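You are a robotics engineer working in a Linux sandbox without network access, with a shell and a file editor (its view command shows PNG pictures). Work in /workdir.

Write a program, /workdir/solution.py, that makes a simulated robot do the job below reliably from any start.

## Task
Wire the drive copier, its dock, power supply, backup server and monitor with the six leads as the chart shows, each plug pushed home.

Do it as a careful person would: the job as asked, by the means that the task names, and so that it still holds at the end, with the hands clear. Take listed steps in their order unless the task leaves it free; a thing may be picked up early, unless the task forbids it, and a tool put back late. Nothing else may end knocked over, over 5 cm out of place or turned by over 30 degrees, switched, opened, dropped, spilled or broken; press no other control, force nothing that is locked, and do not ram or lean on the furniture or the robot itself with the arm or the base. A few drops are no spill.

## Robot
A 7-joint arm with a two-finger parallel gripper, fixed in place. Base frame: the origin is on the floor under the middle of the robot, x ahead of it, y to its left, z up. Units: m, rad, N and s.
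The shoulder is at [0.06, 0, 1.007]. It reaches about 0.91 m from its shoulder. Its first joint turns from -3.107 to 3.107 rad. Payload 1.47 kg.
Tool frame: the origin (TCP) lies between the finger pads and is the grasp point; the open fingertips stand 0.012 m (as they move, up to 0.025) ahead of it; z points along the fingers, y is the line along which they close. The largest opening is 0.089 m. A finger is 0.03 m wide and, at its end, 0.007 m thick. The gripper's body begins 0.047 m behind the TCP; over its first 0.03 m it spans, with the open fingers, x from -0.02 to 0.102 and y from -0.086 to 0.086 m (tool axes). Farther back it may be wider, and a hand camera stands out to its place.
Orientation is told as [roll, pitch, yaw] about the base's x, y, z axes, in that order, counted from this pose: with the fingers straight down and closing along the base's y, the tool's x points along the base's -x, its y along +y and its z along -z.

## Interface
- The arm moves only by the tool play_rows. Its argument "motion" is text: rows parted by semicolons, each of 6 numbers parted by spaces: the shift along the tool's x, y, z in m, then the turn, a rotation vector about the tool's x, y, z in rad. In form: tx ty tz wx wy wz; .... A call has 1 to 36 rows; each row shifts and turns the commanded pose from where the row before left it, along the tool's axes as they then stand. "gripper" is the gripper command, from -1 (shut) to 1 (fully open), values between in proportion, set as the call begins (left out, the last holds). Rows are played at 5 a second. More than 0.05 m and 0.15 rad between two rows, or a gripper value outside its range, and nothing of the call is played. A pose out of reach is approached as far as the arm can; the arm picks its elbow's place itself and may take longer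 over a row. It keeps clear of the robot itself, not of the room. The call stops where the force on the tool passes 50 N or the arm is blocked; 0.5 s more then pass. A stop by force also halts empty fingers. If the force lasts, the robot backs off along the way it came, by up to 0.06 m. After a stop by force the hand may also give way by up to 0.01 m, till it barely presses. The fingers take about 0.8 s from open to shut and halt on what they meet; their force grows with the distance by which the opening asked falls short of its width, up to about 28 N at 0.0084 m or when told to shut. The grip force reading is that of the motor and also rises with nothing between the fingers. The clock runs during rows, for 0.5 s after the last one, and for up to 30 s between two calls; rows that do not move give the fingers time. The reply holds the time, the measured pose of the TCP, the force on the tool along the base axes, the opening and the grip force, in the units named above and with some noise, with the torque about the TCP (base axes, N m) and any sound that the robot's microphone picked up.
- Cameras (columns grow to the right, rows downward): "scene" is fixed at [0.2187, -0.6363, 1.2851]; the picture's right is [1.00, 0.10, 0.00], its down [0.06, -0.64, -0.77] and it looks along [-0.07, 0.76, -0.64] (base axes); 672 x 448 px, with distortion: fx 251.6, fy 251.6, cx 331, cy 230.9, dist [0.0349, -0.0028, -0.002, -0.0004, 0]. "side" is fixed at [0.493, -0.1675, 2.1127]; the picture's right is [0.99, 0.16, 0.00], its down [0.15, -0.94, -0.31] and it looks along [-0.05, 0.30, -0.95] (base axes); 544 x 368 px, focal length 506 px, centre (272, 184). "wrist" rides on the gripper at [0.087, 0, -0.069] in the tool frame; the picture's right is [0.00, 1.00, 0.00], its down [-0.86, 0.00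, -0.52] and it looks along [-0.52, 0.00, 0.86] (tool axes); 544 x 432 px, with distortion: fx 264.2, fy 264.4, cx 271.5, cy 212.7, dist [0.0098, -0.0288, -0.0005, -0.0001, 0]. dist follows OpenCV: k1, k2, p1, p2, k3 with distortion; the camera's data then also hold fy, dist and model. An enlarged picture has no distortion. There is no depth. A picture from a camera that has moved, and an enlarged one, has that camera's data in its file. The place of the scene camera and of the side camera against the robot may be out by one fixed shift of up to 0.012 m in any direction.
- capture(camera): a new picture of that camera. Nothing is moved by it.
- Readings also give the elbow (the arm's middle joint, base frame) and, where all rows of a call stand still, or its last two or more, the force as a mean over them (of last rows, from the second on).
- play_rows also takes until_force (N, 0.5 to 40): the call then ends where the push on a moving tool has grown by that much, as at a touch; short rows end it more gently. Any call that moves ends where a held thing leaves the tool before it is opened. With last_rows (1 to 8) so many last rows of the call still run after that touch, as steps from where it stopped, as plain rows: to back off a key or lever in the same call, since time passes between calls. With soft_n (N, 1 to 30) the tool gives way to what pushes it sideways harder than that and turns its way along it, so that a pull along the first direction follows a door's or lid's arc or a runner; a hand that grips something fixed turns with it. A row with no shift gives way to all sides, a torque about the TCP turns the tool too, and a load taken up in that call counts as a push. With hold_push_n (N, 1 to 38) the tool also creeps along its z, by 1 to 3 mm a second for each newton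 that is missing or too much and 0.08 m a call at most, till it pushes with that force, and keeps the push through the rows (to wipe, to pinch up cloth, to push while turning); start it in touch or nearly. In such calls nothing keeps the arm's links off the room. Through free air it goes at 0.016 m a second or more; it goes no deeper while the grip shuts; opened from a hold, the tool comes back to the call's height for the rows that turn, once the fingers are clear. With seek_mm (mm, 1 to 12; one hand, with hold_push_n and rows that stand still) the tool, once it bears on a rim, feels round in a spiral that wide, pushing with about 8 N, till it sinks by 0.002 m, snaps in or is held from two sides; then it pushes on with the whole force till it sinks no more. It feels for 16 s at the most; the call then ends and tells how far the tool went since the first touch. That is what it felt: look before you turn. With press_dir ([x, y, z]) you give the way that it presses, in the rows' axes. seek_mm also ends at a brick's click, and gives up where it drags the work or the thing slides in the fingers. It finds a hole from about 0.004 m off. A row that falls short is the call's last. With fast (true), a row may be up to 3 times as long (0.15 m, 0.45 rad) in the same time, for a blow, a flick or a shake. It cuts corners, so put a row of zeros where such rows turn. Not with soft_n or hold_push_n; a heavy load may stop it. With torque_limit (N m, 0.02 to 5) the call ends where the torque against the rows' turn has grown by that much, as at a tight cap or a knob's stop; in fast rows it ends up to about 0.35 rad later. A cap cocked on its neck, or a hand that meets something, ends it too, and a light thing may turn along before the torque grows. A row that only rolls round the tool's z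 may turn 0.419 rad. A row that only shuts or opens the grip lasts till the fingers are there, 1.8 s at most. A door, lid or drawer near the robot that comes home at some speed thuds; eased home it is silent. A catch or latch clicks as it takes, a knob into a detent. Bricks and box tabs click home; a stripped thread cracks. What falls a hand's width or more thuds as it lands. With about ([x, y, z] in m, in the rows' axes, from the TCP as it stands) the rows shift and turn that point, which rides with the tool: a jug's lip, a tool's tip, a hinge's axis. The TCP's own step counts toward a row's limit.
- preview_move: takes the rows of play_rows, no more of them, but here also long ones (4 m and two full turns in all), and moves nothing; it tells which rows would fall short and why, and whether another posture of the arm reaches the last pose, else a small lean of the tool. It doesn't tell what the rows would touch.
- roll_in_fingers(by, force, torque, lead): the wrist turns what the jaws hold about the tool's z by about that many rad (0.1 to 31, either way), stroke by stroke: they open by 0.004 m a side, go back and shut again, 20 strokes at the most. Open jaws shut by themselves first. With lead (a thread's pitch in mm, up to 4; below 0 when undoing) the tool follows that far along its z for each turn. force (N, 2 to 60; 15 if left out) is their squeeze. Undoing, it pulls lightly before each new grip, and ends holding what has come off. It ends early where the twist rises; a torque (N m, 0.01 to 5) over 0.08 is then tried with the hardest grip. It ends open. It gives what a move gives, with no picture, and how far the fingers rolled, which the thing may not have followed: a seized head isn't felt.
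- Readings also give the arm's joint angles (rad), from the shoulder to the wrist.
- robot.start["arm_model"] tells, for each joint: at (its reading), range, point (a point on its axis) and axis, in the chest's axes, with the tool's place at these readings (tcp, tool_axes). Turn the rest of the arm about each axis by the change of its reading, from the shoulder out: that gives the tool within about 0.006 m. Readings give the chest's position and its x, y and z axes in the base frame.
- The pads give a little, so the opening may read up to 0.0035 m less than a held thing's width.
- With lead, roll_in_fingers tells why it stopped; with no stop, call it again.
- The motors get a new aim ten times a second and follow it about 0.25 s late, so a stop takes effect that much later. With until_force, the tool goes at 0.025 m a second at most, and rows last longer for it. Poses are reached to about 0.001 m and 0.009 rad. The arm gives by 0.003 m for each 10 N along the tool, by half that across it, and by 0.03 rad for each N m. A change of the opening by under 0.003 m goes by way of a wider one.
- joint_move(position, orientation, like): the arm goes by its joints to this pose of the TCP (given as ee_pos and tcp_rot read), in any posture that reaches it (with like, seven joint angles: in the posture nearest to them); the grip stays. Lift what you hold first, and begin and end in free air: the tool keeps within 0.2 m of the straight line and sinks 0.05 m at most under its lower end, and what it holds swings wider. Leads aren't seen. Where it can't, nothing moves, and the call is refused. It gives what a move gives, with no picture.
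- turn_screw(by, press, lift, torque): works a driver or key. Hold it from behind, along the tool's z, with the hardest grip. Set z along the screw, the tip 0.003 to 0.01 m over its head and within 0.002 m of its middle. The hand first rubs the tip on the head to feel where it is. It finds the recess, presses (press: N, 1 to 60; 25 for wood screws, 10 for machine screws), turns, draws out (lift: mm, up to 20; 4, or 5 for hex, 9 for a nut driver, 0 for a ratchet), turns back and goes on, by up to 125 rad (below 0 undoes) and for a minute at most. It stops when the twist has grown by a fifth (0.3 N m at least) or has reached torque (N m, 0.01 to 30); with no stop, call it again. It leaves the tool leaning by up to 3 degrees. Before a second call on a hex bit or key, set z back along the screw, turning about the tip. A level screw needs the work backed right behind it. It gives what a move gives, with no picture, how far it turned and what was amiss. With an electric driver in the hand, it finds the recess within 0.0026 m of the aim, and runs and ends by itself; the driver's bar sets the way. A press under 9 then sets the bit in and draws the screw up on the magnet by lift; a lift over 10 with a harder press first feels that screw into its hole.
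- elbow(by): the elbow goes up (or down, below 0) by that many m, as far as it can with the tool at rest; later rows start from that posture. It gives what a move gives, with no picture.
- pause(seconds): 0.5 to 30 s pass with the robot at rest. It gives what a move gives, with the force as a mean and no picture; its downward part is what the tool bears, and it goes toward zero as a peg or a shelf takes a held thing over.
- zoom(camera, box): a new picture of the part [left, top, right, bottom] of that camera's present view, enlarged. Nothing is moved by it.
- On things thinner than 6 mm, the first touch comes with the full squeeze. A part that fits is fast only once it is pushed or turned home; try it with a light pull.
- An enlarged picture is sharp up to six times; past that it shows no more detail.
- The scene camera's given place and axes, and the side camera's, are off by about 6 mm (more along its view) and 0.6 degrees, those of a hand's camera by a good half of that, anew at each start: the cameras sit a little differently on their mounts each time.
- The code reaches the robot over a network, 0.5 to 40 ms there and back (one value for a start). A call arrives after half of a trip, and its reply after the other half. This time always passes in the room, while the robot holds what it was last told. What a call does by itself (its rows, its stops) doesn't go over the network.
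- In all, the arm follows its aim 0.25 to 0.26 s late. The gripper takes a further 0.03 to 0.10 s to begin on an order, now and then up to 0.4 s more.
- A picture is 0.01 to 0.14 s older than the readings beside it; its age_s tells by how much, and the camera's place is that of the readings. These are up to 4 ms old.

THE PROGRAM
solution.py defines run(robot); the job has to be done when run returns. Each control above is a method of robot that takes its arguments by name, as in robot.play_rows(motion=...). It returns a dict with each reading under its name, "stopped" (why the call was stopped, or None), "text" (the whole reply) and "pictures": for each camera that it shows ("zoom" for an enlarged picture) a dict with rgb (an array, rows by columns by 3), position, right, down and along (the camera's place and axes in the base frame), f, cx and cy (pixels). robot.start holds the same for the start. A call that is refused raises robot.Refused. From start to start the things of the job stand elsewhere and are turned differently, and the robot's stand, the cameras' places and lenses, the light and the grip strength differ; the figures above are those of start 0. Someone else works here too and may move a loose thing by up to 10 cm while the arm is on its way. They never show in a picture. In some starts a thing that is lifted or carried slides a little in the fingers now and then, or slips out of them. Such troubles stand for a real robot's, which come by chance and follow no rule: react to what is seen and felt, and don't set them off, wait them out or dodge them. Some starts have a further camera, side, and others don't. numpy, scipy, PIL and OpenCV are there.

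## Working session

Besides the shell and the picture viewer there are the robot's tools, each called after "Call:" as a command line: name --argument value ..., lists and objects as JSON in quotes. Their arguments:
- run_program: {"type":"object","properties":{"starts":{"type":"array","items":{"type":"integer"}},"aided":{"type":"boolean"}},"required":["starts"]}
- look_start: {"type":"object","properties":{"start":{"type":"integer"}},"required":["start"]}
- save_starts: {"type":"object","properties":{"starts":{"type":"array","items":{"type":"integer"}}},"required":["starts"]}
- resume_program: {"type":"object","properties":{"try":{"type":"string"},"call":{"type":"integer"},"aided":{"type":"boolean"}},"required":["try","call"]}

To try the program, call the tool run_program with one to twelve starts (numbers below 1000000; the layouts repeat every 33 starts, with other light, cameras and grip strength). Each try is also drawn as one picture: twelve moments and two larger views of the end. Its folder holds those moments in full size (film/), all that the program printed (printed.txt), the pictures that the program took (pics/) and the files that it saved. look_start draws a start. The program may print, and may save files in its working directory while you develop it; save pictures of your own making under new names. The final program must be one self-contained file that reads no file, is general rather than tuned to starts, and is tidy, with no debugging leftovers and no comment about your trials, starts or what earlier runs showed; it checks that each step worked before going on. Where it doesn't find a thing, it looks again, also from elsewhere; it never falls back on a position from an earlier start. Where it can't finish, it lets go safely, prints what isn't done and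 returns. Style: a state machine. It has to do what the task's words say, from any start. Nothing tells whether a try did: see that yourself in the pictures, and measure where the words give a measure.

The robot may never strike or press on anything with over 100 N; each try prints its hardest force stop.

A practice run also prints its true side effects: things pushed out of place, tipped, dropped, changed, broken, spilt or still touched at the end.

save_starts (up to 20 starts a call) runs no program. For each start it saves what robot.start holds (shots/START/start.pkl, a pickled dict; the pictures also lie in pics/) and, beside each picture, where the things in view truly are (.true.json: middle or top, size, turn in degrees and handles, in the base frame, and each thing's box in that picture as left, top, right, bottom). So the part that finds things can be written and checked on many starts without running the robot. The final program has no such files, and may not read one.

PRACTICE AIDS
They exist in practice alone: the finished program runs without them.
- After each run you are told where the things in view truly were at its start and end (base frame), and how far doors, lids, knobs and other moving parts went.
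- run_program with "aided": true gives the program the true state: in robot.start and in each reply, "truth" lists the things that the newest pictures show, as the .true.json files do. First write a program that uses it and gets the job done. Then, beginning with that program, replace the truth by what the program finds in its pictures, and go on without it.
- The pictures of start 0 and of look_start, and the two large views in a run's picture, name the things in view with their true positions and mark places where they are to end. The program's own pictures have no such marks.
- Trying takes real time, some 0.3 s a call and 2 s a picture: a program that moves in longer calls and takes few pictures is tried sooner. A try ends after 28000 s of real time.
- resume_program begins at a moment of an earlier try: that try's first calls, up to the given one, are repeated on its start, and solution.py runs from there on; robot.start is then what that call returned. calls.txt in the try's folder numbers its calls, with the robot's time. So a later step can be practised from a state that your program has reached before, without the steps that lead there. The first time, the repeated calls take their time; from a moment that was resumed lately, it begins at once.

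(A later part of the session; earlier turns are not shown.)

View /workdir/shots/1/pics/000_scene.png

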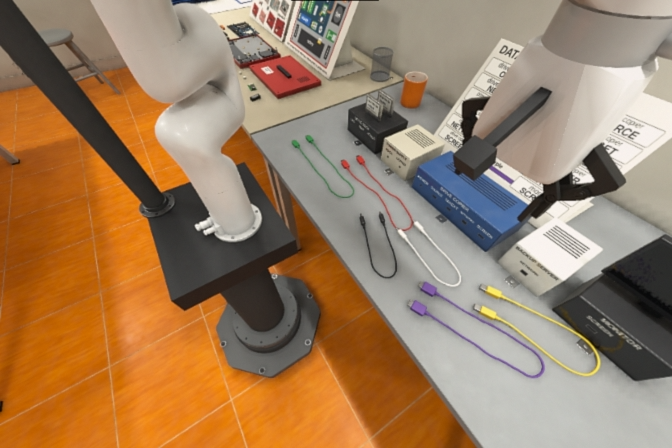

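```bash
cd /workdir && export OMP_NUM_THREADS=1 OPENBLAS_NUM_THREADS=1 && cat > src/c_plugs.py <<'E'


# ---------------------------------------------------------------- the leads and their plugs

# The chart: each lead's two sockets, the left one first.
CHART = {
    "red": (("dock", "OLD"), ("copier", "SOURCE")),
    "green": (("dock", "NEW"), ("copier", "TARGET")),
    "white": (("dock", "POWER"), ("supply", "DOCK")),
    "black": (("supply", "COPIER"), ("copier", "POWER")),
    "yellow": (("copier", "NETWORK"), ("server", "NETWORK")),
    "purple": (("copier", "SCREEN"), ("monitor", "SCREEN")),
}
HUES = {"red": (2, 22), "yellow": (52, 18), "green": (135, 40), "purple": (272, 30)}

# Each kind of plug: its body's width, height and rounding, and the length of its metal tip.
PLUGS = {"usb": (0.017, 0.011, 0.0015, 0.009), "barrel": (0.012, 0.012, 0.0036, 0.010),
         "network": (0.015, 0.013, 0.0015, 0.013), "video": (0.021, 0.011, 0.0015, 0.009)}
HALF_BODY = 0.014
BENCH_EDGE = -0.29
PITCH = 0.001


def ramp(values, low, high):
    return np.clip((values - low) / (high - low), 0, 1)


def tint(rgb, colour):
    """How saturated the pixels are in a lead's hue."""
    hue, saturation, value = cv2.split(cv2.cvtColor(rgb.astype(np.float32), cv2.COLOR_RGB2HSV))
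    middle, spread = HUES[colour]
    return saturation * value / (value + 15) * ramp(np.abs((hue - middle + 180) % 360 - 180), spread, 0.6 * spread)


class Plug:
    """A plug's body: its middle and its axes (toward the tip, to the left, up)."""

    def __init__(self, colour, middle, axes):
        self.colour, self.middle, self.axes, self.fit = colour, middle, axes, 0.0
        device, label = CHART[colour][0]
        self.width, self.height, self.rounding, self.tip = PLUGS[DEVICES[device][3][label][0]]

    @property
    def yaw(self):
        return yaw_of(self.axes[:, 0])

    def hull(self):
        """Points on the rounded body, in its own axes."""
        signs = np.array(list(product((-1, 0, 1), repeat=3)), float)
        corners = signs[signs.all(1)] * ([HALF_BODY, self.width / 2, self.height / 2] - np.full(3, self.rounding))
        bulges = [self.rounding * s / np.linalg.norm(s) for s in signs if s.any()]
        return (corners[:, None] + bulges).reshape(-1, 3)

    def surroundings(self, reach):
        return self.middle + reach * np.array([[1, 1, 0], [1, -1, 0], [-1, 1, 0], [-1, -1, 0]])

    def outline(self, view):
        """Points along the body's outline in a view (in its own axes), with the outward directions in the picture."""
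        hull = self.hull()
        pixels = view.project(self.middle + hull @ self.axes.T).astype(np.float32)
        order = cv2.convexHull(pixels, returnPoints=False)[:, 0]
        order = np.r_[order, order[0]]
        steps = np.diff(pixels[order], axis=0)
        lengths = np.maximum(np.linalg.norm(steps, axis=1), 1e-6)
        run = np.r_[0, np.cumsum(lengths)]
        marks = (np.arange(80) + 0.5) / 80 * run[-1]
        points = np.array([np.interp(marks, run, values) for values in hull[order].T]).T
        edges = np.searchsorted(run, marks) - 1
        return points, (steps[:, ::-1] * [1, -1] / lengths[:, None])[edges]

    def contrast(self, view):
        """A picture that is higher on this plug than around it."""
        if self.colour in HUES:
            return 2 * tint(view.rgb, self.colour)
        if self.colour == "white":
            return np.log(view.rgb.min(2).astype(np.float32) + 10)
        return -0.7 * np.log(view.rgb.max(2).astype(np.float32) + 10)

    def refine(self, views, slack):
        """Fits the body's outline to the views. slack is how far it may shift and turn, in its own axes.

        Sets and gives the share of the outline that lies on an edge.
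        """
        middle, axes, x = self.middle, self.axes, np.zeros(6)
        sizes = [np.linalg.norm(middle - view.origin) / view.focal[0] for view in views]
        images = [cv2.GaussianBlur(self.contrast(view), (0, 0), max(0.0002 / size, 0.6)) for view, size in zip(views, sizes)]

        def misses(x):
            self.middle, self.axes = middle + axes @ (x[:3] * slack[:3]), axes @ turn(x[3:] * slack[3:])
            return np.concatenate([((view.project(self.middle + points @ self.axes.T) - pixels) * normals).sum(1) * size
                                   for view, size, points, normals, pixels in edges])

        for reach in (0.004, 0.003, 0.002, 0.001, 0.001):
            edges = []
            for view, size, image in zip(views, sizes, images):
                points, normals = self.outline(view)
                pixels = view.project(self.middle + points @ self.axes.T)
                offsets = np.linspace(-1, 1, 41) * (reach + size) / size
                probes = (pixels[:, None] + offsets[:, None] * normals[:, None]).astype(np.float32)
                gap = (max(0.0003 / size, 1.0) * normals[:, None]).astype(np.float32)
                drop = (cv2.remap(image, probes - gap, None, cv2.INTER_LINEAR, borderMode=cv2.BORDER_REPLICATE)
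                        - cv2.remap(image, probes + gap, None, cv2.INTER_LINEAR, borderMode=cv2.BORDER_REPLICATE))
                best = (drop * np.linspace(1, 0.7, 21)[np.abs(np.arange(-20, 21))]).argmax(1)
                sharp = (drop[np.arange(len(best)), best] > 0.08) & view.shows(pixels, 2)
                edges.append((view, size, points[sharp], normals[sharp], (pixels + offsets[best, None] * normals)[sharp]))
            x = least_squares(lambda x: np.r_[misses(x) / (0.1 * reach + 0.00005), x], x, loss="cauchy", max_nfev=8).x
        self.fit = np.sum(np.abs(misses(x)) < 0.0004 + 0.3 * max(sizes)) / (80 * len(views))
        return self.fit


@cache
def plug_templates(width):
    """A lying plug from above at each bearing: positive on the body and the cable, negative beside them."""
    across, down = np.meshgrid(*[np.arange(-36, 37) * PITCH] * 2)
    templates = []
    for angle in np.arange(36) * np.pi / 18:
        x = across * np.cos(angle) - down * np.sin(angle)
        y = np.abs(across * np.sin(angle) + down * np.cos(angle)) - width / 2
        parts = ((0.75, (np.abs(x) < 0.013) & (y < -0.001)),
                 (0.25, (x < -0.014) & (x > -0.032) & (y < 0.002 - width / 2)),
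                 (-0.4, (np.abs(x) < 0.014) & (y > 0.003) & (y < 0.007)),
                 (-0.3, (x > 0.019) & (x < 0.034) & (y < 0)),
                 (-0.3, (x < -0.019) & (x > -0.028) & (y > 0.005 - width / 2) & (y < 0.011 - width / 2)))
        templates.append(sum(weight * part / part.sum() for weight, part in parts).astype(np.float32))
    return templates


class Sheet:
    """The bench in front of the row as a view shows it, drawn from straight above, with a mask for each lead."""

    def __init__(self, view, row, unhidden=None):
        self.view, self.row = view, row
        corners = row.to_row(view.on_plane(view.size * [[0, 0], [0, 1], [1, 0], [1, 1]], row.foot, UP))
        left, right = np.clip([corners[:, 0].min(), corners[:, 0].max()], -0.70, 0.62)
        near, far = np.clip([corners[:, 1].min(), corners[:, 1].max()], BENCH_EDGE - 0.03, 0.0)
        places, depths = np.meshgrid(np.arange(left, right + 0.002, PITCH), np.arange(far, near - 0.002, -PITCH))
        self.corner = np.array([left, far])
        self.points = row.from_row(np.stack([places, depths, np.full_like(places, 0.006)], -1))
        rgb, self.shown = view.sample(self.points)
        if unhidden is not None:
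            self.shown &= view.sample(self.points, unhidden)[0] > 200
        bench = self.shown & (depths > BENCH_EDGE + 0.004) & (depths < -0.006)
        for place, _, _, _ in DEVICES.values():
            bench &= (np.abs(places - place) > 0.016) | (depths < -0.028)
        ground = np.where(bench[..., None], rgb, np.median(rgb[bench], axis=0) if bench.any() else 128).astype(np.uint8)
        relative = rgb / np.maximum(cv2.medianBlur(ground, 61), 1).astype(np.float32)
        self.masks = {colour: ramp(tint(150 * relative, colour), 0.12, 0.26) * self.shown for colour in HUES}
        plain = bench * (1 - np.max(list(self.masks.values()), axis=0))
        self.masks["white"] = ramp(relative.min(2), 1.05, 1.18) * plain
        self.masks["black"] = ramp(relative.max(2), 0.68, 0.48) * plain

    def plugs(self, colour):
        """The plugs of a lead that lie here, fitted to the picture."""
        found, mask = [], np.pad(self.masks[colour].astype(np.float32), 48)
        templates = plug_templates(Plug(colour, None, None).width)
        solid = cv2.blur(mask, (9, 9))
        for _ in range(8):
            _, fill, _, (x, y) = cv2.minMaxLoc(cv2.GaussianBlur(solid, (0, 0), 4) * (solid > 0.7))
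            if fill == 0:
                break
            scores = np.array([cv2.matchTemplate(mask[y - 48:y + 49, x - 48:x + 49], t, cv2.TM_CCORR) for t in templates])
            bearing, down, across = np.unravel_index(scores.argmax(), scores.shape)
            cv2.circle(solid, (x, y), 12, 0, -1)
            x, y = x + across - 12, y + down - 12
            if scores.max() > 0.5:
                cv2.circle(solid, (int(x), int(y)), 14, 0, -1)
                middle = self.row.from_row(np.r_[self.corner + PITCH * np.array([x - 48, 48 - y]), 0.006])
                plug = Plug(colour, middle, level_axes(self.row.yaw - np.pi / 2 + bearing * np.pi / 18))
                plug.refine([self.view], np.array([0.004, 0.004, 0.001, 0.05, 0.05, 0.2]))
                plug.score = scores.max()
                found.append(plug)
        return found
E
python3 - <<'E'
import re
s=open('/workdir/src/a_core.py').read()
s=s.replace("import cv2\nimport numpy as np","from functools import cache\nfrom itertools import product\n\nimport cv2\nimport numpy as np")
open('/workdir/src/a_core.py','w').write(s)
s=open('/workdir/src/b_bench.py').read()
s=s.replace('''    def socket(self, label):''','''    def to_row(self, points):
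        """Points as their way from the foot: to the right, inward and up."""
        return (points - self.foot) @ level_axes(self.yaw - np.pi / 2)

    def from_row(self, points):
        return self.foot + points @ level_axes(self.yaw - np.pi / 2).T

    def socket(self, label):''')
open('/workdir/src/b_bench.py','w').write(s)
E
sed -i "s#open('src/b_bench.py').read())#open('src/b_bench.py').read()+open('src/c_plugs.py').read())#" t_map.py
cat > t_find.py <<'E'
from t_map import *
import json,time
def truth(run):
    s=int(run.split('start')[1])%33; T={}
    for f in glob.glob(f'shots/{s}/pics/*.true.json'):
        for t in json.load(open(f))['things']:
            if 'plug' in t['name']: T[tuple(t['centre'])]=t
    return list(T.values())
for run in RUNS:
    c,V,D=load(run); T=truth(run); t0=time.time(); rows=[]
    for i in (1,2,4,5):
        sh=Sheet(V[i],c)
        for col in CHART:
            for p in sh.plugs(col):
                tt=[t for t in T if t['name'].startswith(col)]
                e=None
                if tt:
                    t=min(tt,key=lambda t:np.linalg.norm(t['centre']-p.middle))
                    e=(np.array(t['centre'])-p.middle)@p.axes*1e3; e=np.r_[e,(np.degrees(p.yaw)-90-t['yaw']+180)%360-180]
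                rows.append((col,i,c.to_row(p.middle)[:2].round(3),round(float(p.score),2),round(p.fit,2),None if e is None else e.round(1)))
    print(run,round(time.time()-t0,1),len(rows))
    for r in sorted(rows,key=lambda r:r[0]):
        if r[3]<0.8 or r[4]<0.7 or (r[5] is not None and (np.abs(r[5][:3]).max()>2.5 or abs(r[5][3])>4)): print('   ',*r)
E
python3 t_find.py
```

```text
runs/012_start1 4.4 56
    black 1 [-0.098 -0.194] 0.94 0.46 [ 5.9 -1.2  0.4 -3.5]
    black 1 [-0.086 -0.143] 0.96 0.78 [-5.  -0.9  4.3  3.5]
    black 1 [-0.084 -0.143] 0.87 0.75 [-2.9 -0.8  2.8  3.1]
    black 1 [-0.102 -0.192] 0.87 0.48 [ 1.2 -1.4  1.3  0.4]
    black 2 [ 0.587 -0.216] 0.72 0.31 [ -62.  -669.2    1.5  113. ]
    black 2 [ 0.586 -0.154] 0.84 0.31 [ 10.9 667.9   0.4 -66. ]
    black 2 [ 0.587 -0.165] 0.75 0.32 [ 23.5 668.   -0.5 -65.9]
    black 2 [ 0.578 -0.275] 0.99 0.38 [   1.2 -672.3   19.3  102.6]
    black 2 [ 0.578 -0.253] 0.75 0.35 [ -89.1 -662.5    3.2  112.2]
    black 2 [ 0.587 -0.147] 0.82 0.32 [  5.7 668.    1.1 -65.8]
    black 2 [ 0.578 -0.199] 0.71 0.32 [ -0.3 661.9   1.2 -70.9]
    black 4 [-0.618 -0.174] 0.81 0.32 [ -23.5 -515.7   -4.5  -65.1]
    black 4 [-0.61 -0.26] 0.78 0.34 [-47.1 510.5  -0.5 116.6]
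    black 4 [-0.611 -0.235] 0.69 0.34 [  37.6 -508.3  -24.7  -65.1]
    black 4 [-0.618 -0.184] 0.71 0.32 [ -25.9 -515.2   -4.4  -63.7]
    black 4 [-0.61  -0.268] 0.81 0.39 [ -80.4  493.4 -118.9  113.8]
    black 4 [-0.61  -0.224] 0.66 0.35 [   4.5 -509.     1.5  -62.7]
    black 5 [-0.096 -0.196] 0.83 0.78 [ 8.  -1.9 12.2  0.6]
    black 5 [-0.075 -0.147] 0.74 0.74 [ 6.8 -1.2 11.4 -0. ]
    black 5 [ 0.049 -0.218] 0.53 0.28 [-120.2  -89.9  -12.6  137.4]
    black 5 [-0.075 -0.147] 0.64 0.76 [10.1 -1.   8.8  0.6]
    black 5 [-0.101 -0.193] 0.72 0.76 [ 3.  -1.7  0.8 -0.9]
    green 4 [-0.489 -0.194] 1.0 0.94 [-6.9 -4.8 10.5  0.2]
    green 4 [-0.486 -0.14 ] 1.0 0.94 [-6.4 -2.9  8.7  0.2]
    green 4 [-0.487 -0.193] 0.91 0.92 [-5.4 -3.6  7.7  0.7]
    green 4 [-0.485 -0.14 ] 0.94 0.92 [-5.8 -2.8  8.2  0.3]
    red 4 [-0.303 -0.109] 0.88 0.49 [ 6.1 -1.2 -0.5 -0.1]
    red 5 [-0.276 -0.066] 0.62 0.29 [26.7 -4.4 -0.9 -6.9]
    red 5 [-0.279 -0.119] 0.53 0.25 [31.  -6.1 -0.3 -3.1]
    white 1 [-0.029 -0.131] 0.97 0.91 [-14.   -0.   19.1  -0.1]
    white 1 [-0.02  -0.078] 0.94 0.86 [-8.7 -0.5 11.9  0.2]
    white 1 [-0.02  -0.132] 0.91 0.85 [-5.9 -1.2  6.2 -0.6]
    white 4 [-0.235 -0.095] 0.55 0.1 [ -55.4 -217.     0.4  -81.2]
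    white 5 [-0.002 -0.137] 0.96 0.94 [17.5 -2.2 12.  -1.6]
    white 5 [-0.001 -0.082] 0.94 0.9 [14.4 -2.1  8.8  0.9]
    white 5 [-0.008 -0.135] 0.9 0.76 [ 8.9 -2.3  5.1 -0.8]
    white 5 [ 0.    -0.082] 0.9 0.89 [16.  -2.2  9.   1. ]
    yellow 2 [ 0.384 -0.026] 0.57 0.22 [-34.3 175.7  31.6 -96.8]
runs/012_start3 3.9 49
    black 2 [ 0.587 -0.193] 0.83 0.29 [ 74.1 765.2  -0.8 -98.5]
    black 2 [ 0.578 -0.273] 0.96 0.39 [-120.9 -763.     4.5   78.9]
    black 2 [ 0.578 -0.23 ] 0.72 0.32 [106.8 757.1  -0.8 -98.8]
    black 2 [ 0.587 -0.184] 0.84 0.3 [ 70.6 764.8  -0.7 -98.2]
    black 2 [ 0.579 -0.266] 0.92 0.4 [-155.8 -755.5   -7.4   82.1]
    black 4 [-0.609 -0.274] 0.86 0.39 [-111.6  447.4   19.3   88.5]
    black 4 [-0.617 -0.25 ] 0.64 0.28 [ 128.7 -442.9    1.2  -96.8]
    black 4 [-0.617 -0.2  ] 0.74 0.29 [  86.4 -440.4   -0.3  -97.8]
    black 4 [-0.617 -0.213] 0.66 0.28 [  94.3 -441.5   -0.1  -97.1]
    black 5 [-0.184 -0.062] 0.89 0.85 [ 1.8 -0.8  3.4  0.2]
    black 5 [-0.176 -0.112] 0.71 0.85 [ 1.3 -0.4 -0.1  1.3]
    green 5 [-0.314 -0.194] 0.91 0.57 [-0.1 -0.6 -0.9  0.5]
    green 5 [-0.313 -0.221] 0.8 0.36 [ 9.2 -0.2 -1.1 -0.6]
    green 5 [-0.304 -0.193] 0.87 0.49 [ 9.8 -0.6 -1.5  0.2]
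    red 4 [-0.384 -0.104] 0.8 0.49 [ 8.1 -0.5 -2.5  1.4]
    white 1 [ 0.002 -0.146] 0.96 0.89 [-7.   2.1 11.7 -0.6]
    white 1 [ 0.151 -0.088] 0.55 0.32 [-148.5   33.6  -11.7 -168.3]
    white 1 [-0.004 -0.096] 0.84 0.46 [ 6.9 -1.2 -1.2  3.4]
    white 1 [ 0.007 -0.146] 0.82 0.9 [-3.3  0.4  4.3 -2.1]
    white 5 [-0.007 -0.098] 0.89 0.98 [ 4.6 -1.4  1.7 -1.7]
    white 5 [ 0.024 -0.145] 0.87 0.94 [17.3 -1.5 11.1 -3.4]
    white 5 [-0.15  -0.138] 0.51 0.36 [-116.2  -85.9   -1.   -44.6]
    white 5 [-0.007 -0.098] 0.83 0.9 [ 4.  -1.4  1.1 -1.3]
    white 5 [ 0.016 -0.145] 0.82 0.7 [ 6.4 -1.   1.4 -0.8]
    yellow 1 [ 0.177 -0.09 ] 0.89 0.95 [0.7 0.6 3.3 0.4]
    yellow 2 [ 0.193 -0.1  ] 0.77 0.31 [ 18.7   3.9  -0.2 -18.4]
    yellow 2 [ 0.207 -0.047] 0.84 0.46 [10.5 -0.8 -1.2 -0.8]
runs/013_start33 4.5 51
    black 1 [ 0.041 -0.202] 0.94 0.92 [-14.7   1.6  27.3  -0.3]
    black 1 [ 0.056 -0.255] 0.92 0.94 [-13.   -1.4  22.1   0.2]
    black 1 [ 0.098 -0.186] 0.7 0.28 [ 38.3 -23.1   0.9  35.5]
    black 1 [ 0.045 -0.201] 0.86 0.92 [-12.2   0.9  19.5  -0.6]
    black 2 [ 0.587 -0.177] 0.84 0.28 [ -75.2  520.4   -0.5 -103.2]
    black 2 [ 0.578 -0.274] 0.97 0.41 [  18.  -511.8    4.    72.4]
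    black 2 [ 0.587 -0.201] 0.73 0.3 [ -53.4  520.4   -0.9 -103.4]
    black 2 [ 0.582 -0.223] 0.72 0.16 [155.4 492.4  12.1 -82.4]
    black 2 [ 0.578 -0.266] 0.94 0.35 [ -28.2 -510.9   -2.4   78.5]
    black 2 [ 0.587 -0.168] 0.82 0.31 [ -84.7  520.4   -0.7 -103.2]
    black 4 [-0.608 -0.273] 0.77 0.38 [-65.9 664.2   1.3  77.7]
    black 4 [-0.609 -0.265] 0.72 0.31 [-31.8 666.2  -0.2  79.9]
    black 5 [ 0.067 -0.25 ] 0.93 0.79 [ 1.2  0.3  0.4 -5.2]
    black 5 [ 0.08  -0.201] 0.9 0.82 [24.1 -6.3 30.8 -0. ]
    black 5 [ 0.078 -0.19 ] 0.71 0.34 [ -24.3   -1.8   -3.4 -173.5]
    black 5 [ 0.08  -0.249] 0.69 0.4 [-12.7  -1.2   5.  174.6]
    black 5 [ 0.059 -0.2  ] 0.9 0.8 [ 5.   0.1  5.2 -3. ]
    green 4 [-0.448 -0.236] 1.0 0.95 [-6.2 -1.3 11.4 -0.3]
    green 4 [-0.448 -0.236] 0.93 0.94 [-6.2 -1.5 12.3 -0.4]
    red 4 [-0.349 -0.072] 1.0 0.99 [-1.4  1.5  4.2 -0.2]
    red 4 [-0.34  -0.124] 1.0 0.98 [-0.6  0.9  3.4  0.1]
    red 4 [-0.349 -0.072] 0.93 0.99 [-1.3  1.4  4.  -0. ]
    red 4 [-0.33  -0.123] 0.86 0.49 [ 9.7  0.2 -1.3  0.4]
    red 4 [-0.34  -0.124] 1.0 0.98 [-0.7  0.9  3.8  0.2]
    red 5 [-0.309 -0.113] 0.54 0.25 [31.2  7.2 -1.3 -1.2]
    white 1 [-0.061 -0.029] 0.91 0.64 [-0.8  0.3  0.9 -3. ]
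    white 1 [-0.061 -0.08 ] 0.95 0.85 [-4.   0.5  4.  -2. ]
    white 1 [-0.06  -0.029] 0.89 0.65 [-0.3  0.1  0.5 -3.7]
    white 5 [-0.059 -0.029] 0.94 0.85 [ 0.9  0.1 -0.7  7.9]
    white 5 [-0.049 -0.078] 0.92 0.94 [12.5  0.9  8.9  4.4]
    white 5 [-0.05  -0.078] 0.86 0.94 [10.5  0.7  5.5  5.7]
    white 5 [-0.055 -0.028] 0.88 0.51 [ 4.8  0.3 -0.2  4.3]
    yellow 1 [ 0.176 -0.05 ] 0.9 0.49 [ 6.2  0.1 -0.1 -0.4]
    yellow 1 [ 0.209 -0.023] 0.58 0.24 [-45.5 -17.2  -0.3 163.1]
    yellow 2 [ 0.192 -0.032] 0.61 0.21 [30.1  4.2 -0.   2.6]
runs/013_start35 5.1 56
    black 1 [-0.114 -0.228] 0.96 0.94 [-12.9  -1.5  13.2   1.3]
    black 1 [-0.099 -0.175] 0.97 0.78 [-4.1 -0.2  4.1  0.7]
    black 1 [-0.092 -0.175] 0.86 0.66 [ 3.4 -0.1 -0.7 -0.2]
    black 1 [-0.115 -0.228] 0.95 0.92 [-14.2  -1.8  14.6   1.2]
    black 2 [ 0.588 -0.184] 0.73 0.3 [  7.7 682.9  -1.1 -83.2]
    black 2 [ 0.579 -0.273] 0.96 0.36 [ -71.3 -677.4    4.1   94.7]
    black 2 [ 0.579 -0.207] 0.72 0.29 [  9.3 675.3  -0.1 -85. ]
    black 2 [ 0.588 -0.161] 0.84 0.3 [-17.3 682.7  -0.8 -83.4]
    black 2 [ 0.579 -0.256] 0.74 0.34 [ -78.5 -674.4    1.3   96.8]
    black 2 [ 0.588 -0.155] 0.83 0.31 [-20.7 682.7  -0.9 -83.1]
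    black 4 [-0.609 -0.269] 0.88 0.4 [-57.7 505.9  -3.5  95.3]
    black 4 [-0.608 -0.257] 0.68 0.36 [ -9.4 507.7  -1.   99.4]
    black 4 [-0.616 -0.167] 0.81 0.32 [ -76.8 -512.4   -7.4  -81.1]
    black 4 [-0.608 -0.178] 0.67 0.35 [ -68.2 -504.3   -3.6  -80.7]
    black 4 [-0.609 -0.213] 0.63 0.35 [ 18.7 506.8  -2.4  97.6]
    black 4 [-0.609 -0.241] 0.64 0.35 [   3.  -507.2   -2.6  -81.7]
    black 5 [-0.091 -0.176] 0.83 0.79 [ 4.1  0.   2.8 -1.1]
    black 5 [-0.099 -0.226] 0.78 0.79 [ 2.3 -0.2 -0.9 -3.9]
    black 5 [ 0.049 -0.229] 0.57 0.32 [-119.6   91.7   -6.9 -136.9]
    black 5 [-0.091 -0.176] 0.73 0.79 [ 4.1 -0.   2.8 -0.9]
    green 4 [-0.47  -0.245] 0.98 0.94 [-3.8 -5.8  9.9 -0.3]
    green 4 [-0.454 -0.191] 0.99 0.94 [-1.9 -1.7  3.5  0.7]
    green 4 [-0.47  -0.245] 0.89 0.94 [-3.9 -5.3  9.9  0.2]
    green 4 [-0.252 -0.305] 0.52 0.29 [-219.1  -39.1   -0.9  168.1]
    green 5 [-0.252 -0.305] 0.51 0.3 [-219.6  -36.4    2.1  168.8]
    purple 2 [ 0.236 -0.196] 0.85 0.44 None
    red 4 [-0.355 -0.153] 0.99 0.92 [ 2.9 -0.4 -5.6  0.6]
    red 4 [-0.355 -0.153] 0.96 0.92 [ 3.6 -0.2 -6.5  0.6]
    red 4 [-0.355 -0.154] 0.99 0.92 [ 2.2 -0.2 -4.6  0.6]
    white 1 [ 0.044 -0.053] 0.96 0.88 [-2.5  2.1  5.4 -4.9]
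    white 1 [ 0.076 -0.098] 0.94 0.88 [  0.2  -0.1  -0.8 -12.9]
    white 1 [ 0.097 -0.021] 0.56 0.35 [ -1.2  60.4   2.8 -92.2]
    white 1 [ 0.072 -0.096] 0.87 0.85 [-2.7  2.5 10.8 -2. ]
    yellow 2 [ 0.194 -0.065] 0.94 0.36 [10.5  0.5 -0.6 -1.1]
    yellow 2 [ 0.19  -0.117] 0.97 0.48 [ 6.  -0.2 -0.8  1.1]
    yellow 2 [ 0.196 -0.117] 0.9 0.45 [12.2 -0.1 -0.7  0.7]
    yellow 2 [ 0.195 -0.065] 0.88 0.39 [11.6  0.4 -1.  -0.3]
runs/013_start38 3.9 49
    black 1 [-0.065 -0.238] 0.94 0.91 [-5.9  1.7  5.4  0.3]
    black 1 [-0.071 -0.186] 0.92 0.91 [-4.7  1.   4.7 -0.8]
    black 1 [-0.065 -0.238] 0.85 0.91 [-6.3  1.8  6.1  0.2]
    black 1 [-0.061 -0.185] 0.82 0.55 [ 5.6  1.  -1.7  0.8]
    black 2 [ 0.587 -0.188] 0.81 0.3 [-50.8 646.1  -1.1 -98. ]
    black 2 [ 0.579 -0.229] 0.71 0.34 [ -3.7 638.5  -1.1 -97.4]
    black 2 [ 0.578 -0.274] 0.97 0.39 [   9.4 -638.8   -1.3   78. ]
    black 2 [ 0.587 -0.18 ] 0.83 0.29 [-56.5 646.2  -0.7 -97.8]
    black 2 [ 0.587 -0.201] 0.74 0.29 [-26.5 646.6   0.4 -97. ]
    black 2 [ 0.579 -0.266] 0.92 0.36 [ -13.3 -638.8   -9.5   80.8]
    black 4 [-0.609 -0.268] 0.8 0.34 [-70.1 544.1   0.7  83.2]
    black 4 [-0.617 -0.208] 0.62 0.29 [  17.8 -550.3   -1.   -97.6]
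    black 4 [-0.609 -0.254] 0.63 0.32 [  62.5 -543.2   -0.1  -97.4]
    black 4 [-0.617 -0.193] 0.69 0.29 [  -0.1 -550.3   -0.9  -97.3]
    black 5 [-0.066 -0.185] 0.79 0.81 [ 1.   1.  -0.1 -0.6]
    black 5 [-0.064 -0.185] 0.68 0.71 [ 2.5  0.9  0.3 -1.3]
    black 5 [-0.059 -0.237] 0.76 0.82 [ 0.7  1.9 -0.6 -0.6]
    green 4 [-0.478 -0.161] 0.98 0.95 [-2.7  0.4  1.1  0.2]
    red 4 [-0.361 -0.078] 0.99 0.94 [-1.6  2.2  2.7 -0.2]
    red 4 [-0.355 -0.13 ] 0.99 0.96 [-1.9  2.   3.6  0.4]
    red 4 [-0.344 -0.13 ] 0.82 0.46 [ 8.9  1.3 -1.6  0.7]
    red 4 [-0.355 -0.13 ] 0.99 0.96 [-1.8  2.   3.6  0.4]
    white 1 [-0.006 -0.053] 0.98 0.89 [-14.1   3.8  20.1  -0.6]
    white 1 [-0.017 -0.107] 0.97 0.89 [-14.4   2.7  22.3  -0.3]
    white 1 [-0.003 -0.055] 0.91 0.86 [-11.5   2.4  14.1  -1.3]
    white 1 [-0.017 -0.107] 0.91 0.9 [-15.6   2.9  23.   -0.6]
    white 5 [ 0.009 -0.058] 0.95 0.85 [2.6 2.2 4.3 2.9]
    white 5 [ 0.006 -0.109] 0.95 0.85 [9.4 2.8 8.2 3.9]
    white 5 [ 0.009 -0.06 ] 0.9 0.57 [2.  1.1 0.3 0.1]
    white 5 [ 0.001 -0.111] 0.89 0.61 [2.8 1.4 0.1 0.1]
    yellow 1 [ 0.251 -0.104] 0.86 0.48 [9.8 1.5 1.  0.3]
    yellow 2 [ 0.25  -0.104] 0.87 0.46 [8.  1.4 0.6 0.6]
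runs/013_start39 3.9 51
    black 2 [ 0.58  -0.274] 0.96 0.4 [ -70.8 -746.4   15.8   68.8]
    black 2 [ 0.589 -0.197] 0.83 0.3 [  30.3  751.2    0.2 -108.3]
    black 2 [ 0.589 -0.257] 0.78 0.29 [ -68.2 -753.8    3.1   70. ]
    black 2 [ 0.589 -0.215] 0.73 0.3 [  45.8  751.5    1.2 -108.5]
    black 2 [ 0.589 -0.187] 0.84 0.3 [  13.7  751.4   -0.  -108.8]
    black 4 [-0.607 -0.274] 0.89 0.39 [-129.4  440.4   13.7   76.1]
    black 4 [-0.615 -0.261] 0.77 0.29 [-135.7  442.1    4.    73.6]
    black 4 [-0.616 -0.202] 0.72 0.28 [  85.9 -439.     0.7 -107.6]
    black 4 [-0.607 -0.24 ] 0.66 0.35 [ 127.3 -429.8   -1.6 -108. ]
    black 5 [-0.02  -0.144] 0.72 0.39 [-135.5  -38.4   21.7  151.9]
    black 5 [-0.159 -0.162] 0.61 0.89 [ 2.6  0.1  3.6 -0.6]
    black 5 [-0.176 -0.112] 0.67 0.84 [ 1.9 -0.1  1.3  0.1]
    black 5 [-0.046 -0.132] 0.62 0.46 [ 98.5  64.9  22.3 -38.1]
    black 5 [-0.022 -0.15 ] 0.64 0.31 [-80.6 -97.2  60.3 112. ]
    green 4 [-0.334 -0.168] 0.97 0.95 [-0.   0.6  9.4  0.9]
    green 4 [-0.331 -0.221] 0.89 0.94 [-0.7 -0.8  7.9  0.7]
    green 5 [-0.308 -0.216] 0.65 0.19 [22.3 -3.2 -0.1 15.8]
    green 5 [-0.307 -0.161] 0.51 0.25 [27.2  4.  -0.2  4.3]
    red 4 [-0.299 -0.085] 0.99 0.96 [-0.   0.7  2.8 -0.4]
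    red 4 [-0.289 -0.087] 0.84 0.44 [10.1  0.2 -0.3 -0.3]
    red 5 [-0.294 -0.032] 0.99 0.95 [-0.7  1.8  4.2 -1.6]
    red 5 [-0.289 -0.087] 0.84 0.45 [ 9.8  0.2 -0.4 -0.6]
    red 5 [-0.299 -0.085] 0.99 0.95 [-0.1  0.7  3.3 -0.4]
    white 1 [-0.027 -0.076] 0.97 0.89 [-16.5  -0.1  14.3   0.2]
    white 1 [-0.03  -0.075] 0.92 0.84 [-15.9   0.   23.7   0.6]
    white 5 [-0.014 -0.081] 0.97 0.88 [1.3 0.4 0.3 5.3]
    white 5 [-0.029 -0.13 ] 0.97 0.92 [2.9 0.9 0.  7. ]
    white 5 [-0.028 -0.131] 0.9 0.68 [ 4.6  1.   1.2 -1.2]
    white 5 [-0.012 -0.081] 0.92 0.65 [3.4 0.8 1.2 2.9]
    yellow 1 [ 0.239 -0.06 ] 0.92 0.92 [ 2.6  0.7  1.1 -0.1]
    yellow 1 [ 0.234 -0.113] 0.59 0.91 [ 3.1  1.   1.1 -0.1]
    yellow 1 [ 0.239 -0.06 ] 0.86 0.92 [2.6 0.7 0.3 3.9]
    yellow 2 [ 0.239 -0.061] 0.87 0.9 [ 2.7  0.6  0.4 -0. ]
    yellow 2 [ 0.26 -0.11] 0.59 0.42 [29.6  4.3  1.7  3.6]
    yellow 2 [ 0.248 -0.061] 0.67 0.4 [12.   0.4  0.2  3.2]
    yellow 2 [ 0.239 -0.061] 0.87 0.9 [ 2.7  0.6  0.6 -0.1]
runs/013_start40 5.0 64
    black 1 [-0.025 -0.21 ] 0.81 0.55 [ 6.7  1.7 -6.8 -6.1]
    black 2 [ 0.586 -0.152] 0.82 0.3 [-63.6 619.9  -2.5 -72.5]
    black 2 [ 0.578 -0.207] 0.71 0.34 [ -6.7 611.7   2.5 -72.3]
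    black 2 [ 0.579 -0.266] 0.97 0.38 [-124.  -599.7   59.1  114.5]
    black 2 [ 0.586 -0.246] 0.71 0.3 [ 10.6 621.2   0.  -74.3]
    black 2 [ 0.586 -0.169] 0.71 0.3 [-48.2 620.   -0.4 -72.6]
    black 2 [ 0.586 -0.143] 0.83 0.3 [-71.4 620.1  -1.1 -72.4]
    black 2 [ 0.577 -0.212] 0.71 0.34 [  0.3 611.5   0.9 -72.1]
    black 4 [-0.61  -0.274] 0.89 0.38 [109.3 549.1 -16.7 121.1]
    black 4 [-0.61 -0.26] 0.81 0.31 [  8.8 559.8   3.1 109. ]
    black 4 [-0.61  -0.227] 0.64 0.32 [ -38.3 -559.4   -1.5  -71.4]
    black 4 [-0.618 -0.171] 0.73 0.28 [ -86.8 -567.5   -0.   -72.1]
    black 4 [-0.618 -0.183] 0.7 0.28 [ -80.9 -566.6   -0.6  -71.5]
    black 5 [ 0.101 -0.267] 0.61 0.26 [-123.2  -79.3   -0.4  142.3]
    black 5 [-0.032 -0.21 ] 0.76 0.79 [2.4 1.  1.9 0.8]
    black 5 [-0.047 -0.26 ] 0.79 0.78 [ 4.3  0.5  3.9 -0.3]
    green 4 [-0.402 -0.199] 1.0 0.95 [-2.4 -0.7  3.1 -0.1]
    green 4 [-0.402 -0.199] 1.0 0.95 [-2.7 -0.9  4.1 -0.4]
    purple 1 [ 0.199 -0.205] 0.84 0.46 None
    purple 2 [ 0.198 -0.205] 0.85 0.46 None
    red 4 [-0.332 -0.085] 1.0 1.0 [-2.3  1.9  4.1 -0.7]
    red 4 [-0.324 -0.137] 1.0 1.0 [-2.2  1.7  5.   0.2]
    red 4 [-0.324 -0.138] 0.9 1.0 [-1.8  1.5  3.2  0.3]
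    red 4 [-0.322 -0.085] 0.87 0.42 [ 8.1  0.9 -1.1 -0.7]
    red 5 [-0.314 -0.136] 0.89 0.44 [ 8.5  1.1 -1.   0.5]
    red 5 [-0.314 -0.084] 0.7 0.12 [15.5  1.1 -0.7 -0.9]
    white 1 [-0.075 -0.087] 0.63 0.28 [21.   0.5  0.6 -7.5]
    white 5 [-0.094 -0.027] 0.91 0.88 [ 9.9  6.6 21.4  0.3]
    white 5 [-0.088 -0.082] 0.91 0.92 [12.7  1.2 15.8  2.8]
    white 5 [-0.102 -0.034] 0.8 0.9 [0.5 1.  0.2 7.2]
    white 5 [-0.095 -0.086] 0.86 0.69 [1.8 0.9 0.1 2.5]
    yellow 1 [ 0.219 -0.08 ] 0.86 0.46 [10.9  1.3 -1.2  1.4]
    yellow 1 [ 0.239 -0.128] 0.88 0.48 [10.9  1.3 -0.5  0.4]
    yellow 2 [ 0.211 -0.084] 1.0 0.96 [ 1.4  0.8 -4.2  0.2]
    yellow 2 [ 0.23  -0.132] 1.0 1.0 [ 1.   1.  -4.   0.2]
    yellow 2 [ 0.239 -0.128] 0.86 0.5 [10.5  1.3 -0.4  0.9]
    yellow 2 [ 0.219 -0.08 ] 0.84 0.44 [10.   1.3 -0.8  1.1]
    yellow 2 [ 0.211 -0.084] 1.0 0.96 [ 1.4  0.8 -4.2  0.2]
    yellow 2 [ 0.23  -0.132] 1.0 1.0 [ 1.   1.  -4.   0.2]
runs/013_start41 4.6 54
    black 1 [-0.095 -0.209] 0.95 0.9 [-15.2   1.7  15.9   0. ]
    black 1 [-0.082 -0.261] 0.94 0.92 [-13.3  -1.1  13.8   0.1]
    black 1 [-0.084 -0.208] 0.83 0.9 [-4.1  0.4  3.9 -0.5]
    black 2 [ 0.579 -0.274] 0.97 0.39 [  13.1 -648.7   11.8   75.3]
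    black 2 [ 0.579 -0.238] 0.72 0.34 [ -26.8  648.6    0.6 -102.7]
    black 2 [ 0.587 -0.178] 0.82 0.3 [ -73.1  657.7    0.2 -101.4]
    black 2 [ 0.587 -0.197] 0.72 0.29 [ -55.6  657.3   -0.5 -101.6]
    black 2 [ 0.579 -0.266] 0.96 0.39 [ -31.2 -647.8   -6.1   80. ]
    black 2 [ 0.587 -0.167] 0.84 0.29 [ -87.7  657.3   -0.4 -101.7]
    black 4 [-0.609 -0.274] 0.83 0.39 [-15.9 532.7   1.3  83.5]
    black 4 [-0.609 -0.251] 0.64 0.34 [  36.6 -529.1   -2.5 -101.2]
    black 4 [-0.617 -0.209] 0.67 0.28 [  -2.6 -536.3   -0.6 -101.5]
    black 4 [-0.616 -0.215] 0.65 0.29 [  -1.8 -536.2   -1.3 -101. ]
    black 5 [ 0.073 -0.213] 0.61 0.34 [-123.9   81.3  -15.2 -141.6]
    black 5 [-0.069 -0.258] 0.79 0.81 [ 0.9 -0.5  0.2 -0.2]
    black 5 [-0.077 -0.207] 0.71 0.8 [ 3.1  0.   2.2 -1.6]
    green 4 [-0.44  -0.167] 1.0 0.92 [-3.3  1.8  7.  -0.1]
    green 4 [-0.437 -0.167] 0.93 0.9 [-1.6  0.6  2.6 -1.5]
    purple 2 [ 0.188 -0.15 ] 0.55 0.06 None
    purple 2 [ 0.196 -0.204] 0.86 0.42 None
    red 4 [-0.356 -0.137] 1.0 0.96 [-1.6  0.6  2.8 -0. ]
    red 4 [-0.35  -0.135] 0.87 0.48 [ 5.  -0.2 -1.5 -0.7]
    red 4 [-0.357 -0.137] 1.0 0.98 [-1.8  0.8  4.  -0.1]
    white 1 [-0.074 -0.063] 0.97 0.81 [-8.5  5.2 11.1 -2.1]
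    white 1 [-0.042 -0.111] 0.93 0.89 [-2.4  1.2  2.9 -4.5]
    white 1 [-0.058 -0.064] 0.85 0.49 [ 5.5 -2.2 -2.9 11.3]
    white 5 [-0.052 -0.06 ] 0.88 0.91 [11.8 -1.1 24.7 -0.1]
    white 5 [-0.035 -0.111] 0.93 0.81 [ 6.3 -0.5  3.1 -2.8]
    white 5 [-0.053 -0.06 ] 0.86 0.91 [11.5 -1.1 22.4  0. ]
    white 5 [-0.03  -0.109] 0.91 0.92 [14.2 -0.2 10.3 -2.8]
    yellow 1 [ 0.175 -0.052] 0.87 0.44 [11.7  0.3  0.3 -0.5]
    yellow 1 [ 0.189 -0.102] 0.85 0.48 [11.3 -0.2  0.3  0.4]
    yellow 2 [ 0.193 -0.101] 0.81 0.22 [15.4 -0.3 -0.2  0.4]
    yellow 2 [ 0.191 -0.041] 0.59 0.2 [30.   6.7 -0.1 -0.1]
runs/013_start42 4.9 57
    black 1 [-0.09  -0.113] 0.97 0.88 [-9.5  5.8 11.7 -1.7]
    black 1 [-0.073 -0.111] 0.89 0.51 [ 6.7 -0.1 -2.5 10.7]
    black 1 [-0.064 -0.063] 0.55 0.35 [ 31.7  22.9  14.8 -59.4]
    black 1 [-0.059 -0.1  ] 0.71 0.36 [ -23.9    3.6   -3.5 -163.9]
    black 1 [-0.087 -0.114] 0.96 0.88 [-7.1  3.7  7.9 -2.6]
    black 2 [ 0.586 -0.16 ] 0.84 0.31 [  54.8  664.5   -1.8 -119.2]
    black 2 [ 0.586 -0.224] 0.72 0.31 [ -93.4 -667.4    1.    58.7]
    black 2 [ 0.578 -0.274] 0.98 0.39 [-141.8 -661.     8.6   58.5]
    black 2 [ 0.586 -0.179] 0.72 0.31 [  56.8  665.8   -0.9 -120.6]
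    black 2 [ 0.578 -0.259] 0.84 0.39 [-148.6 -656.2    1.7   60.4]
    black 2 [ 0.587 -0.151] 0.82 0.3 [  45.7  664.7   -0.7 -119.2]
    black 4 [-0.61  -0.274] 0.92 0.36 [-185.3  512.3   14.4   62.1]
    black 4 [-0.61  -0.261] 0.79 0.34 [-185.2  507.4   -6.6   60.6]
    black 4 [-0.618 -0.189] 0.75 0.3 [ 117.5 -513.4   -0.3 -119.8]
    black 4 [-0.61  -0.232] 0.67 0.34 [ 158.5 -506.1   -1.8 -119.6]
    black 5 [-0.026 -0.098] 0.71 0.51 [ 28.8  42.5  19.9 -70.9]
    black 5 [-0.076 -0.113] 0.8 0.81 [3.1 0.1 3.7 0.5]
    black 5 [ 0.015 -0.123] 0.59 0.3 [ 83.7  37.3  22.6 -62. ]
    black 5 [-0.065 -0.063] 0.73 0.31 [ 27.4  29.7   0.2 -67.6]
    black 5 [-0.005 -0.152] 0.72 0.31 [-56.2 -60.7   0.3  76.4]
    black 5 [ 0.02  -0.141] 0.64 0.29 [-82.  -55.6 -24.2 102.4]
    black 5 [-0.076 -0.113] 0.74 0.8 [ 3.4  0.1  1.9 -0.8]
    green 4 [-0.516 -0.11 ] 0.87 0.45 [ 6.4  0.4 -2.2  1.3]
    green 4 [-0.503 -0.161] 0.87 0.54 [ 7.8 -0.  -9.4  2.6]
    green 4 [-0.517 -0.162] 1.0 0.94 [-3.6  0.9  4.2 -0.2]
    purple 1 [ 0.226 -0.25 ] 0.85 0.41 None
    purple 1 [ 0.229 -0.198] 0.83 0.41 None
    red 4 [-0.439 -0.038] 1.0 0.92 [-3.4  1.7  4.9  0.4]
    red 4 [-0.456 -0.089] 0.79 0.79 [-0.9  1.  -0.8  0.6]
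    red 4 [-0.455 -0.089] 0.74 0.78 [-0.   1.1 -2.   0. ]
    red 4 [-0.429 -0.043] 0.9 0.51 [ 7.5  0.7 -3.5  2.3]
    red 4 [-0.439 -0.038] 1.0 0.92 [-3.4  1.7  4.9  0.4]
    white 1 [-0.015 -0.061] 0.97 0.88 [-7.5  7.3 12.6 -2.7]
    white 1 [ 0.019 -0.108] 0.98 0.89 [-3.3  2.9  5.2 -3. ]
    white 1 [ 0.02  -0.108] 0.87 0.86 [-2.1  2.3  4.3 -1.3]
    white 1 [-0.007 -0.065] 0.86 0.85 [-1.2  1.1  0.9 -5.3]
    white 5 [ 0.006 -0.06 ] 0.89 0.95 [16.4  0.4 10.3 -1.8]
    white 5 [ 0.042 -0.104] 0.86 0.85 [18.7 -5.9 25.1  0.1]
    white 5 [ 0.008 -0.059] 0.89 0.95 [18.9  0.4 12.6 -1.9]
    yellow 1 [ 0.141 -0.085] 1.0 0.89 [0.3 1.4 4.4 1. ]
    yellow 2 [ 0.195 -0.059] 0.58 0.31 [39.6 -5.1 -1.4 -0.9]
runs/013_start43 4.1 53
    black 1 [ 0.007 -0.24 ] 0.97 0.96 [-1.2 -0.2 -0.4  6.6]
    black 1 [ 0.133 -0.278] 0.71 0.32 [-130.6    4.3    4.2 -176.6]
    black 1 [ 0.003 -0.241] 0.85 0.8 [-6.  -1.1  6.8  3.9]
    black 1 [ 0.001 -0.241] 0.97 0.91 [-8.5 -2.2  9.3  3.8]
    black 2 [ 0.579 -0.273] 0.96 0.39 [ -94.9 -552.5   -1.9  109.2]
    black 2 [ 0.588 -0.226] 0.72 0.29 [ 30.6 563.7   0.3 -72.5]
    black 2 [ 0.588 -0.189] 0.83 0.28 [ -5.3 563.4  -0.8 -72.4]
    black 2 [ 0.579 -0.266] 0.96 0.39 [ -63.2 -556.4   -0.5  106.7]
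    black 2 [ 0.588 -0.182] 0.84 0.29 [-11.8 563.3  -0.9 -72.4]
    black 2 [ 0.588 -0.201] 0.74 0.28 [  9.2 563.5  -0.2 -72.1]
    black 4 [-0.609 -0.269] 0.83 0.4 [  7.9 617.8  -3.4 111.4]
    black 4 [-0.608 -0.248] 0.69 0.35 [ -42.6 -615.5   -1.8  -67.3]
    black 4 [-0.617 -0.167] 0.76 0.31 [ -80.6 -624.2   -4.6  -71.3]
    black 4 [-0.609 -0.185] 0.65 0.19 [-267.7 -559.6    0.8  -51.5]
    black 4 [-0.609 -0.226] 0.62 0.35 [ -54.9 -614.7   -1.5  -68.2]
    black 5 [ 0.017 -0.245] 0.95 0.81 [10.9  0.1  9.4 -2.4]
    black 5 [ 0.033 -0.194] 0.91 0.8 [10.1  0.3  8.3 -1.2]
    black 5 [ 0.012 -0.241] 0.85 0.59 [ 3.8 -0.1  0.1 -0.5]
    black 5 [ 0.028 -0.192] 0.81 0.71 [ 4.8  0.4  1.6 -1.2]
    green 4 [-0.388 -0.241] 0.99 0.98 [-2.  -5.2  8.8 -0.1]
    green 4 [-0.371 -0.191] 1.0 0.98 [-1.3 -3.6  8.3 -1.4]
    green 4 [-0.388 -0.241] 0.91 0.98 [-2.  -5.3  8.9 -0.2]
    green 4 [-0.371 -0.19 ] 0.88 0.96 [-1.3 -3.1  7.4 -1.4]
    green 4 [-0.372 -0.191] 0.98 0.96 [-1.8 -3.8  8.8 -0.9]
    purple 1 [ 0.189 -0.192] 0.83 0.44 None
    purple 2 [ 0.189 -0.192] 0.81 0.34 None
    purple 2 [ 0.205 -0.242] 0.84 0.45 None
    white 1 [ 0.025 -0.054] 0.93 0.91 [-16.4  -0.8  14.4   0. ]
    white 1 [-0.005 -0.099] 0.94 0.9 [-15.5  -0.8  13.3   2.2]
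    white 1 [ 0.139 -0.121] 0.59 0.41 [-119.1   -7.    -0.4  179.9]
    white 1 [ 0.286 -0.035] 0.57 0.0 [ 18.7 250.3   0.  -46. ]
    white 1 [-0.007 -0.098] 0.86 0.9 [-18.5  -2.1  18.8   1.2]
    white 5 [ 0.008 -0.104] 0.89 0.76 [ 1.1 -0.6 -0.8  6.4]
    white 5 [ 0.008 -0.104] 0.88 0.82 [ 0.3 -0.9 -2.1  8.4]
    yellow 1 [ 0.148 -0.068] 0.86 0.45 [10.8 -0.2  0.4 -0.7]
    yellow 2 [ 0.194 -0.095] 0.6 0.28 [36.3  6.9  1.  -2.2]
runs/013_start44 4.2 55
    black 1 [-0.009 -0.205] 0.95 0.9 [-7.1 -0.7  7.8 -1.5]
    black 1 [ 0.003 -0.257] 0.95 0.91 [-12.8  -1.   18.3  -0.2]
    black 1 [ 0.003 -0.202] 0.81 0.5 [ 5.4 -0.6 -3.7  5.1]
    black 1 [ 0.022 -0.251] 0.81 0.55 [ 7.6 -0.9 -0.6 -1.4]
    black 2 [ 0.587 -0.195] 0.73 0.31 [ -66.4  570.9   -1.5 -110.9]
    black 2 [ 0.579 -0.275] 0.96 0.36 [ -22.  -563.8   -3.3   69.9]
    black 2 [ 0.587 -0.219] 0.72 0.3 [ -41.8  571.4   -0.4 -110.8]
    black 2 [ 0.587 -0.172] 0.84 0.29 [ -82.8  571.6   -0.9 -110.2]
    black 2 [ 0.578 -0.264] 0.88 0.32 [  -5.  -563.6   -2.9   69.4]
    black 2 [ 0.587 -0.164] 0.83 0.29 [ -89.3  572.    -0.2 -110. ]
    black 4 [-0.618 -0.268] 0.86 0.29 [-49.4 616.   -1.8  71.3]
    black 4 [-0.617 -0.213] 0.69 0.29 [  -2.  -614.6   -1.4 -109. ]
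    black 4 [-0.618 -0.259] 0.7 0.28 [-46.8 615.3  -0.3  70.8]
    black 4 [-0.617 -0.202] 0.74 0.29 [  -5.7 -614.6   -1.  -109.7]
    black 5 [ 0.071 -0.181] 0.66 0.59 [ -76.5    9.3    2.6 -175.9]
    black 5 [-0.001 -0.204] 0.79 0.78 [ 1.9 -0.8 -0.2 -5.2]
    black 5 [ 0.012 -0.254] 0.88 0.71 [-2.7 -0.6 -0.3  2.5]
    black 5 [-0.003 -0.205] 0.86 0.82 [ 0.1 -0.8  0.2 -4.4]
    green 4 [-0.479 -0.074] 1.0 0.94 [-3.   0.2  3.8  0.6]
    green 4 [-0.468 -0.076] 0.8 0.5 [ 7.6 -0.5 -2.   1.7]
    green 4 [-0.478 -0.128] 0.81 0.56 [ 7.2 -0.8 -6.  -0. ]
    green 4 [-0.479 -0.074] 1.0 0.94 [-2.9  0.2  3.6  0.6]
    purple 1 [ 0.164 -0.184] 0.78 0.5 None
    purple 1 [ 0.176 -0.235] 0.82 0.42 None
    purple 2 [ 0.182 -0.226] 0.56 0.2 None
    red 4 [-0.348 -0.087] 1.0 0.94 [-0.8 -0.   3.6  0.3]
    red 4 [-0.348 -0.087] 0.93 0.94 [-0.8 -0.1  3.3  0.2]
    red 4 [-0.343 -0.142] 0.85 0.5 [10.4 -0.9 -6.9 -0.1]
    red 4 [-0.354 -0.14 ] 0.99 0.99 [-1.2 -0.1  3.   0.7]
    white 1 [-0.078 -0.107] 0.95 0.86 [-11.2  -1.4  14.7   0.2]
    white 1 [-0.044 -0.064] 0.94 0.9 [-9.  -0.2  9.5  0.8]
    white 1 [-0.053 -0.061] 0.87 0.88 [-15.2  -2.   23.   -1. ]
    white 1 [-0.069 -0.109] 0.86 0.85 [-2.9 -0.6  4.3 -0. ]
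    white 5 [-0.023 -0.061] 0.93 0.9 [ 8.4 14.3 20.5 -0.5]
    white 5 [-0.057 -0.107] 0.93 0.89 [ 6.2  8.1 15.1 -0.1]
    white 5 [-0.065 -0.11 ] 0.87 0.88 [1.3 0.4 1.3 5.1]
    white 5 [-0.025 -0.062] 0.88 0.91 [ 7.8 12.1 18.  -0.3]
    yellow 1 [ 0.227 -0.053] 0.89 0.45 [11.4 -1.4 -2.   2.5]
    yellow 2 [ 0.218 -0.055] 0.91 0.99 [ 2.1 -2.5 -5.8  1.6]
    yellow 2 [ 0.222 -0.106] 0.93 0.99 [ 2.2 -0.8 -3.6  1. ]
runs/013_start45 4.0 46
    black 1 [ 0.027 -0.253] 0.98 0.96 [-8.7 -5.2 21.8  0.4]
    black 1 [ 0.051 -0.205] 0.97 0.98 [-9.9 -3.9 25.1  0.2]
    black 1 [ 0.037 -0.25 ] 0.93 0.88 [  1.6   0.8   4.1 -14.1]
    black 1 [ 0.063 -0.203] 0.93 0.99 [-0.6  0.5  0.3  6.5]
    black 2 [ 0.587 -0.179] 0.83 0.28 [-27.3 524.1  -1.2 -62.3]
    black 2 [ 0.587 -0.236] 0.73 0.3 [ 17.9 524.8  -0.3 -63.6]
    black 2 [ 0.587 -0.275] 0.96 0.41 [ -57.7 -525.6    1.   116.5]
    black 2 [ 0.587 -0.198] 0.73 0.3 [-12.9 524.1  -1.4 -62.8]
    black 2 [ 0.587 -0.17 ] 0.85 0.28 [-37.7 524.1  -1.  -62.4]
    black 2 [ 0.583 -0.266] 0.96 0.16 [ 174.5 -493.5    1.2   91.7]
    black 4 [-0.617 -0.275] 0.85 0.48 [ -8.2 656.   -2.8 119.5]
    black 4 [-0.609 -0.264] 0.77 0.32 [-46.1 645.7  -4.9 115.2]
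    black 5 [ 0.074 -0.204] 0.86 0.8 [12.6  1.7 10.9  3.4]
    black 5 [ 0.053 -0.252] 0.87 0.8 [16.8  1.7 15.1  1.7]
    black 5 [ 0.069 -0.205] 0.79 0.68 [ 5.7  0.6  4.1 -1.4]
    black 5 [ 0.046 -0.251] 0.81 0.79 [9.3 0.7 4.  4.4]
    black 5 [ 0.061 -0.202] 0.84 0.71 [-2.7  0.5 -0.2  0.2]
    black 5 [ 0.052 -0.252] 0.83 0.8 [15.9  2.3 14.5  1.4]
    green 4 [-0.436 -0.199] 1.0 0.92 [-4.   1.4  6.  -0.4]
    green 4 [-0.438 -0.199] 1.0 0.94 [-5.   2.2  9.2  0.3]
    purple 1 [ 0.206 -0.206] 0.85 0.41 None
    purple 2 [ 0.203 -0.206] 0.85 0.49 None
    red 4 [-0.433 -0.091] 0.93 0.94 [ 0.7  0.2 -3.   0.4]
    white 5 [-0.184 -0.055] 0.93 0.94 [ 0.6  0.5 -0.9  8.1]
    white 5 [-0.178 -0.106] 0.92 0.94 [2.  0.4 1.  4.2]
    white 5 [-0.184 -0.055] 0.84 0.91 [ 0.5  0.5 -1.   8.3]
    white 5 [-0.175 -0.104] 0.87 0.95 [ 9.7  2.  13.7  2.7]
    yellow 1 [ 0.157 -0.066] 1.0 0.94 [0.3 1.6 5.5 1. ]
    yellow 1 [ 0.145 -0.118] 0.92 0.96 [-0.2  1.7  7.2  0.1]
    yellow 1 [ 0.167 -0.07 ] 0.88 0.48 [11.2  0.4 -0.7 -0. ]
    yellow 1 [ 0.157 -0.066] 0.99 0.92 [0.  1.8 6.3 0.8]
```

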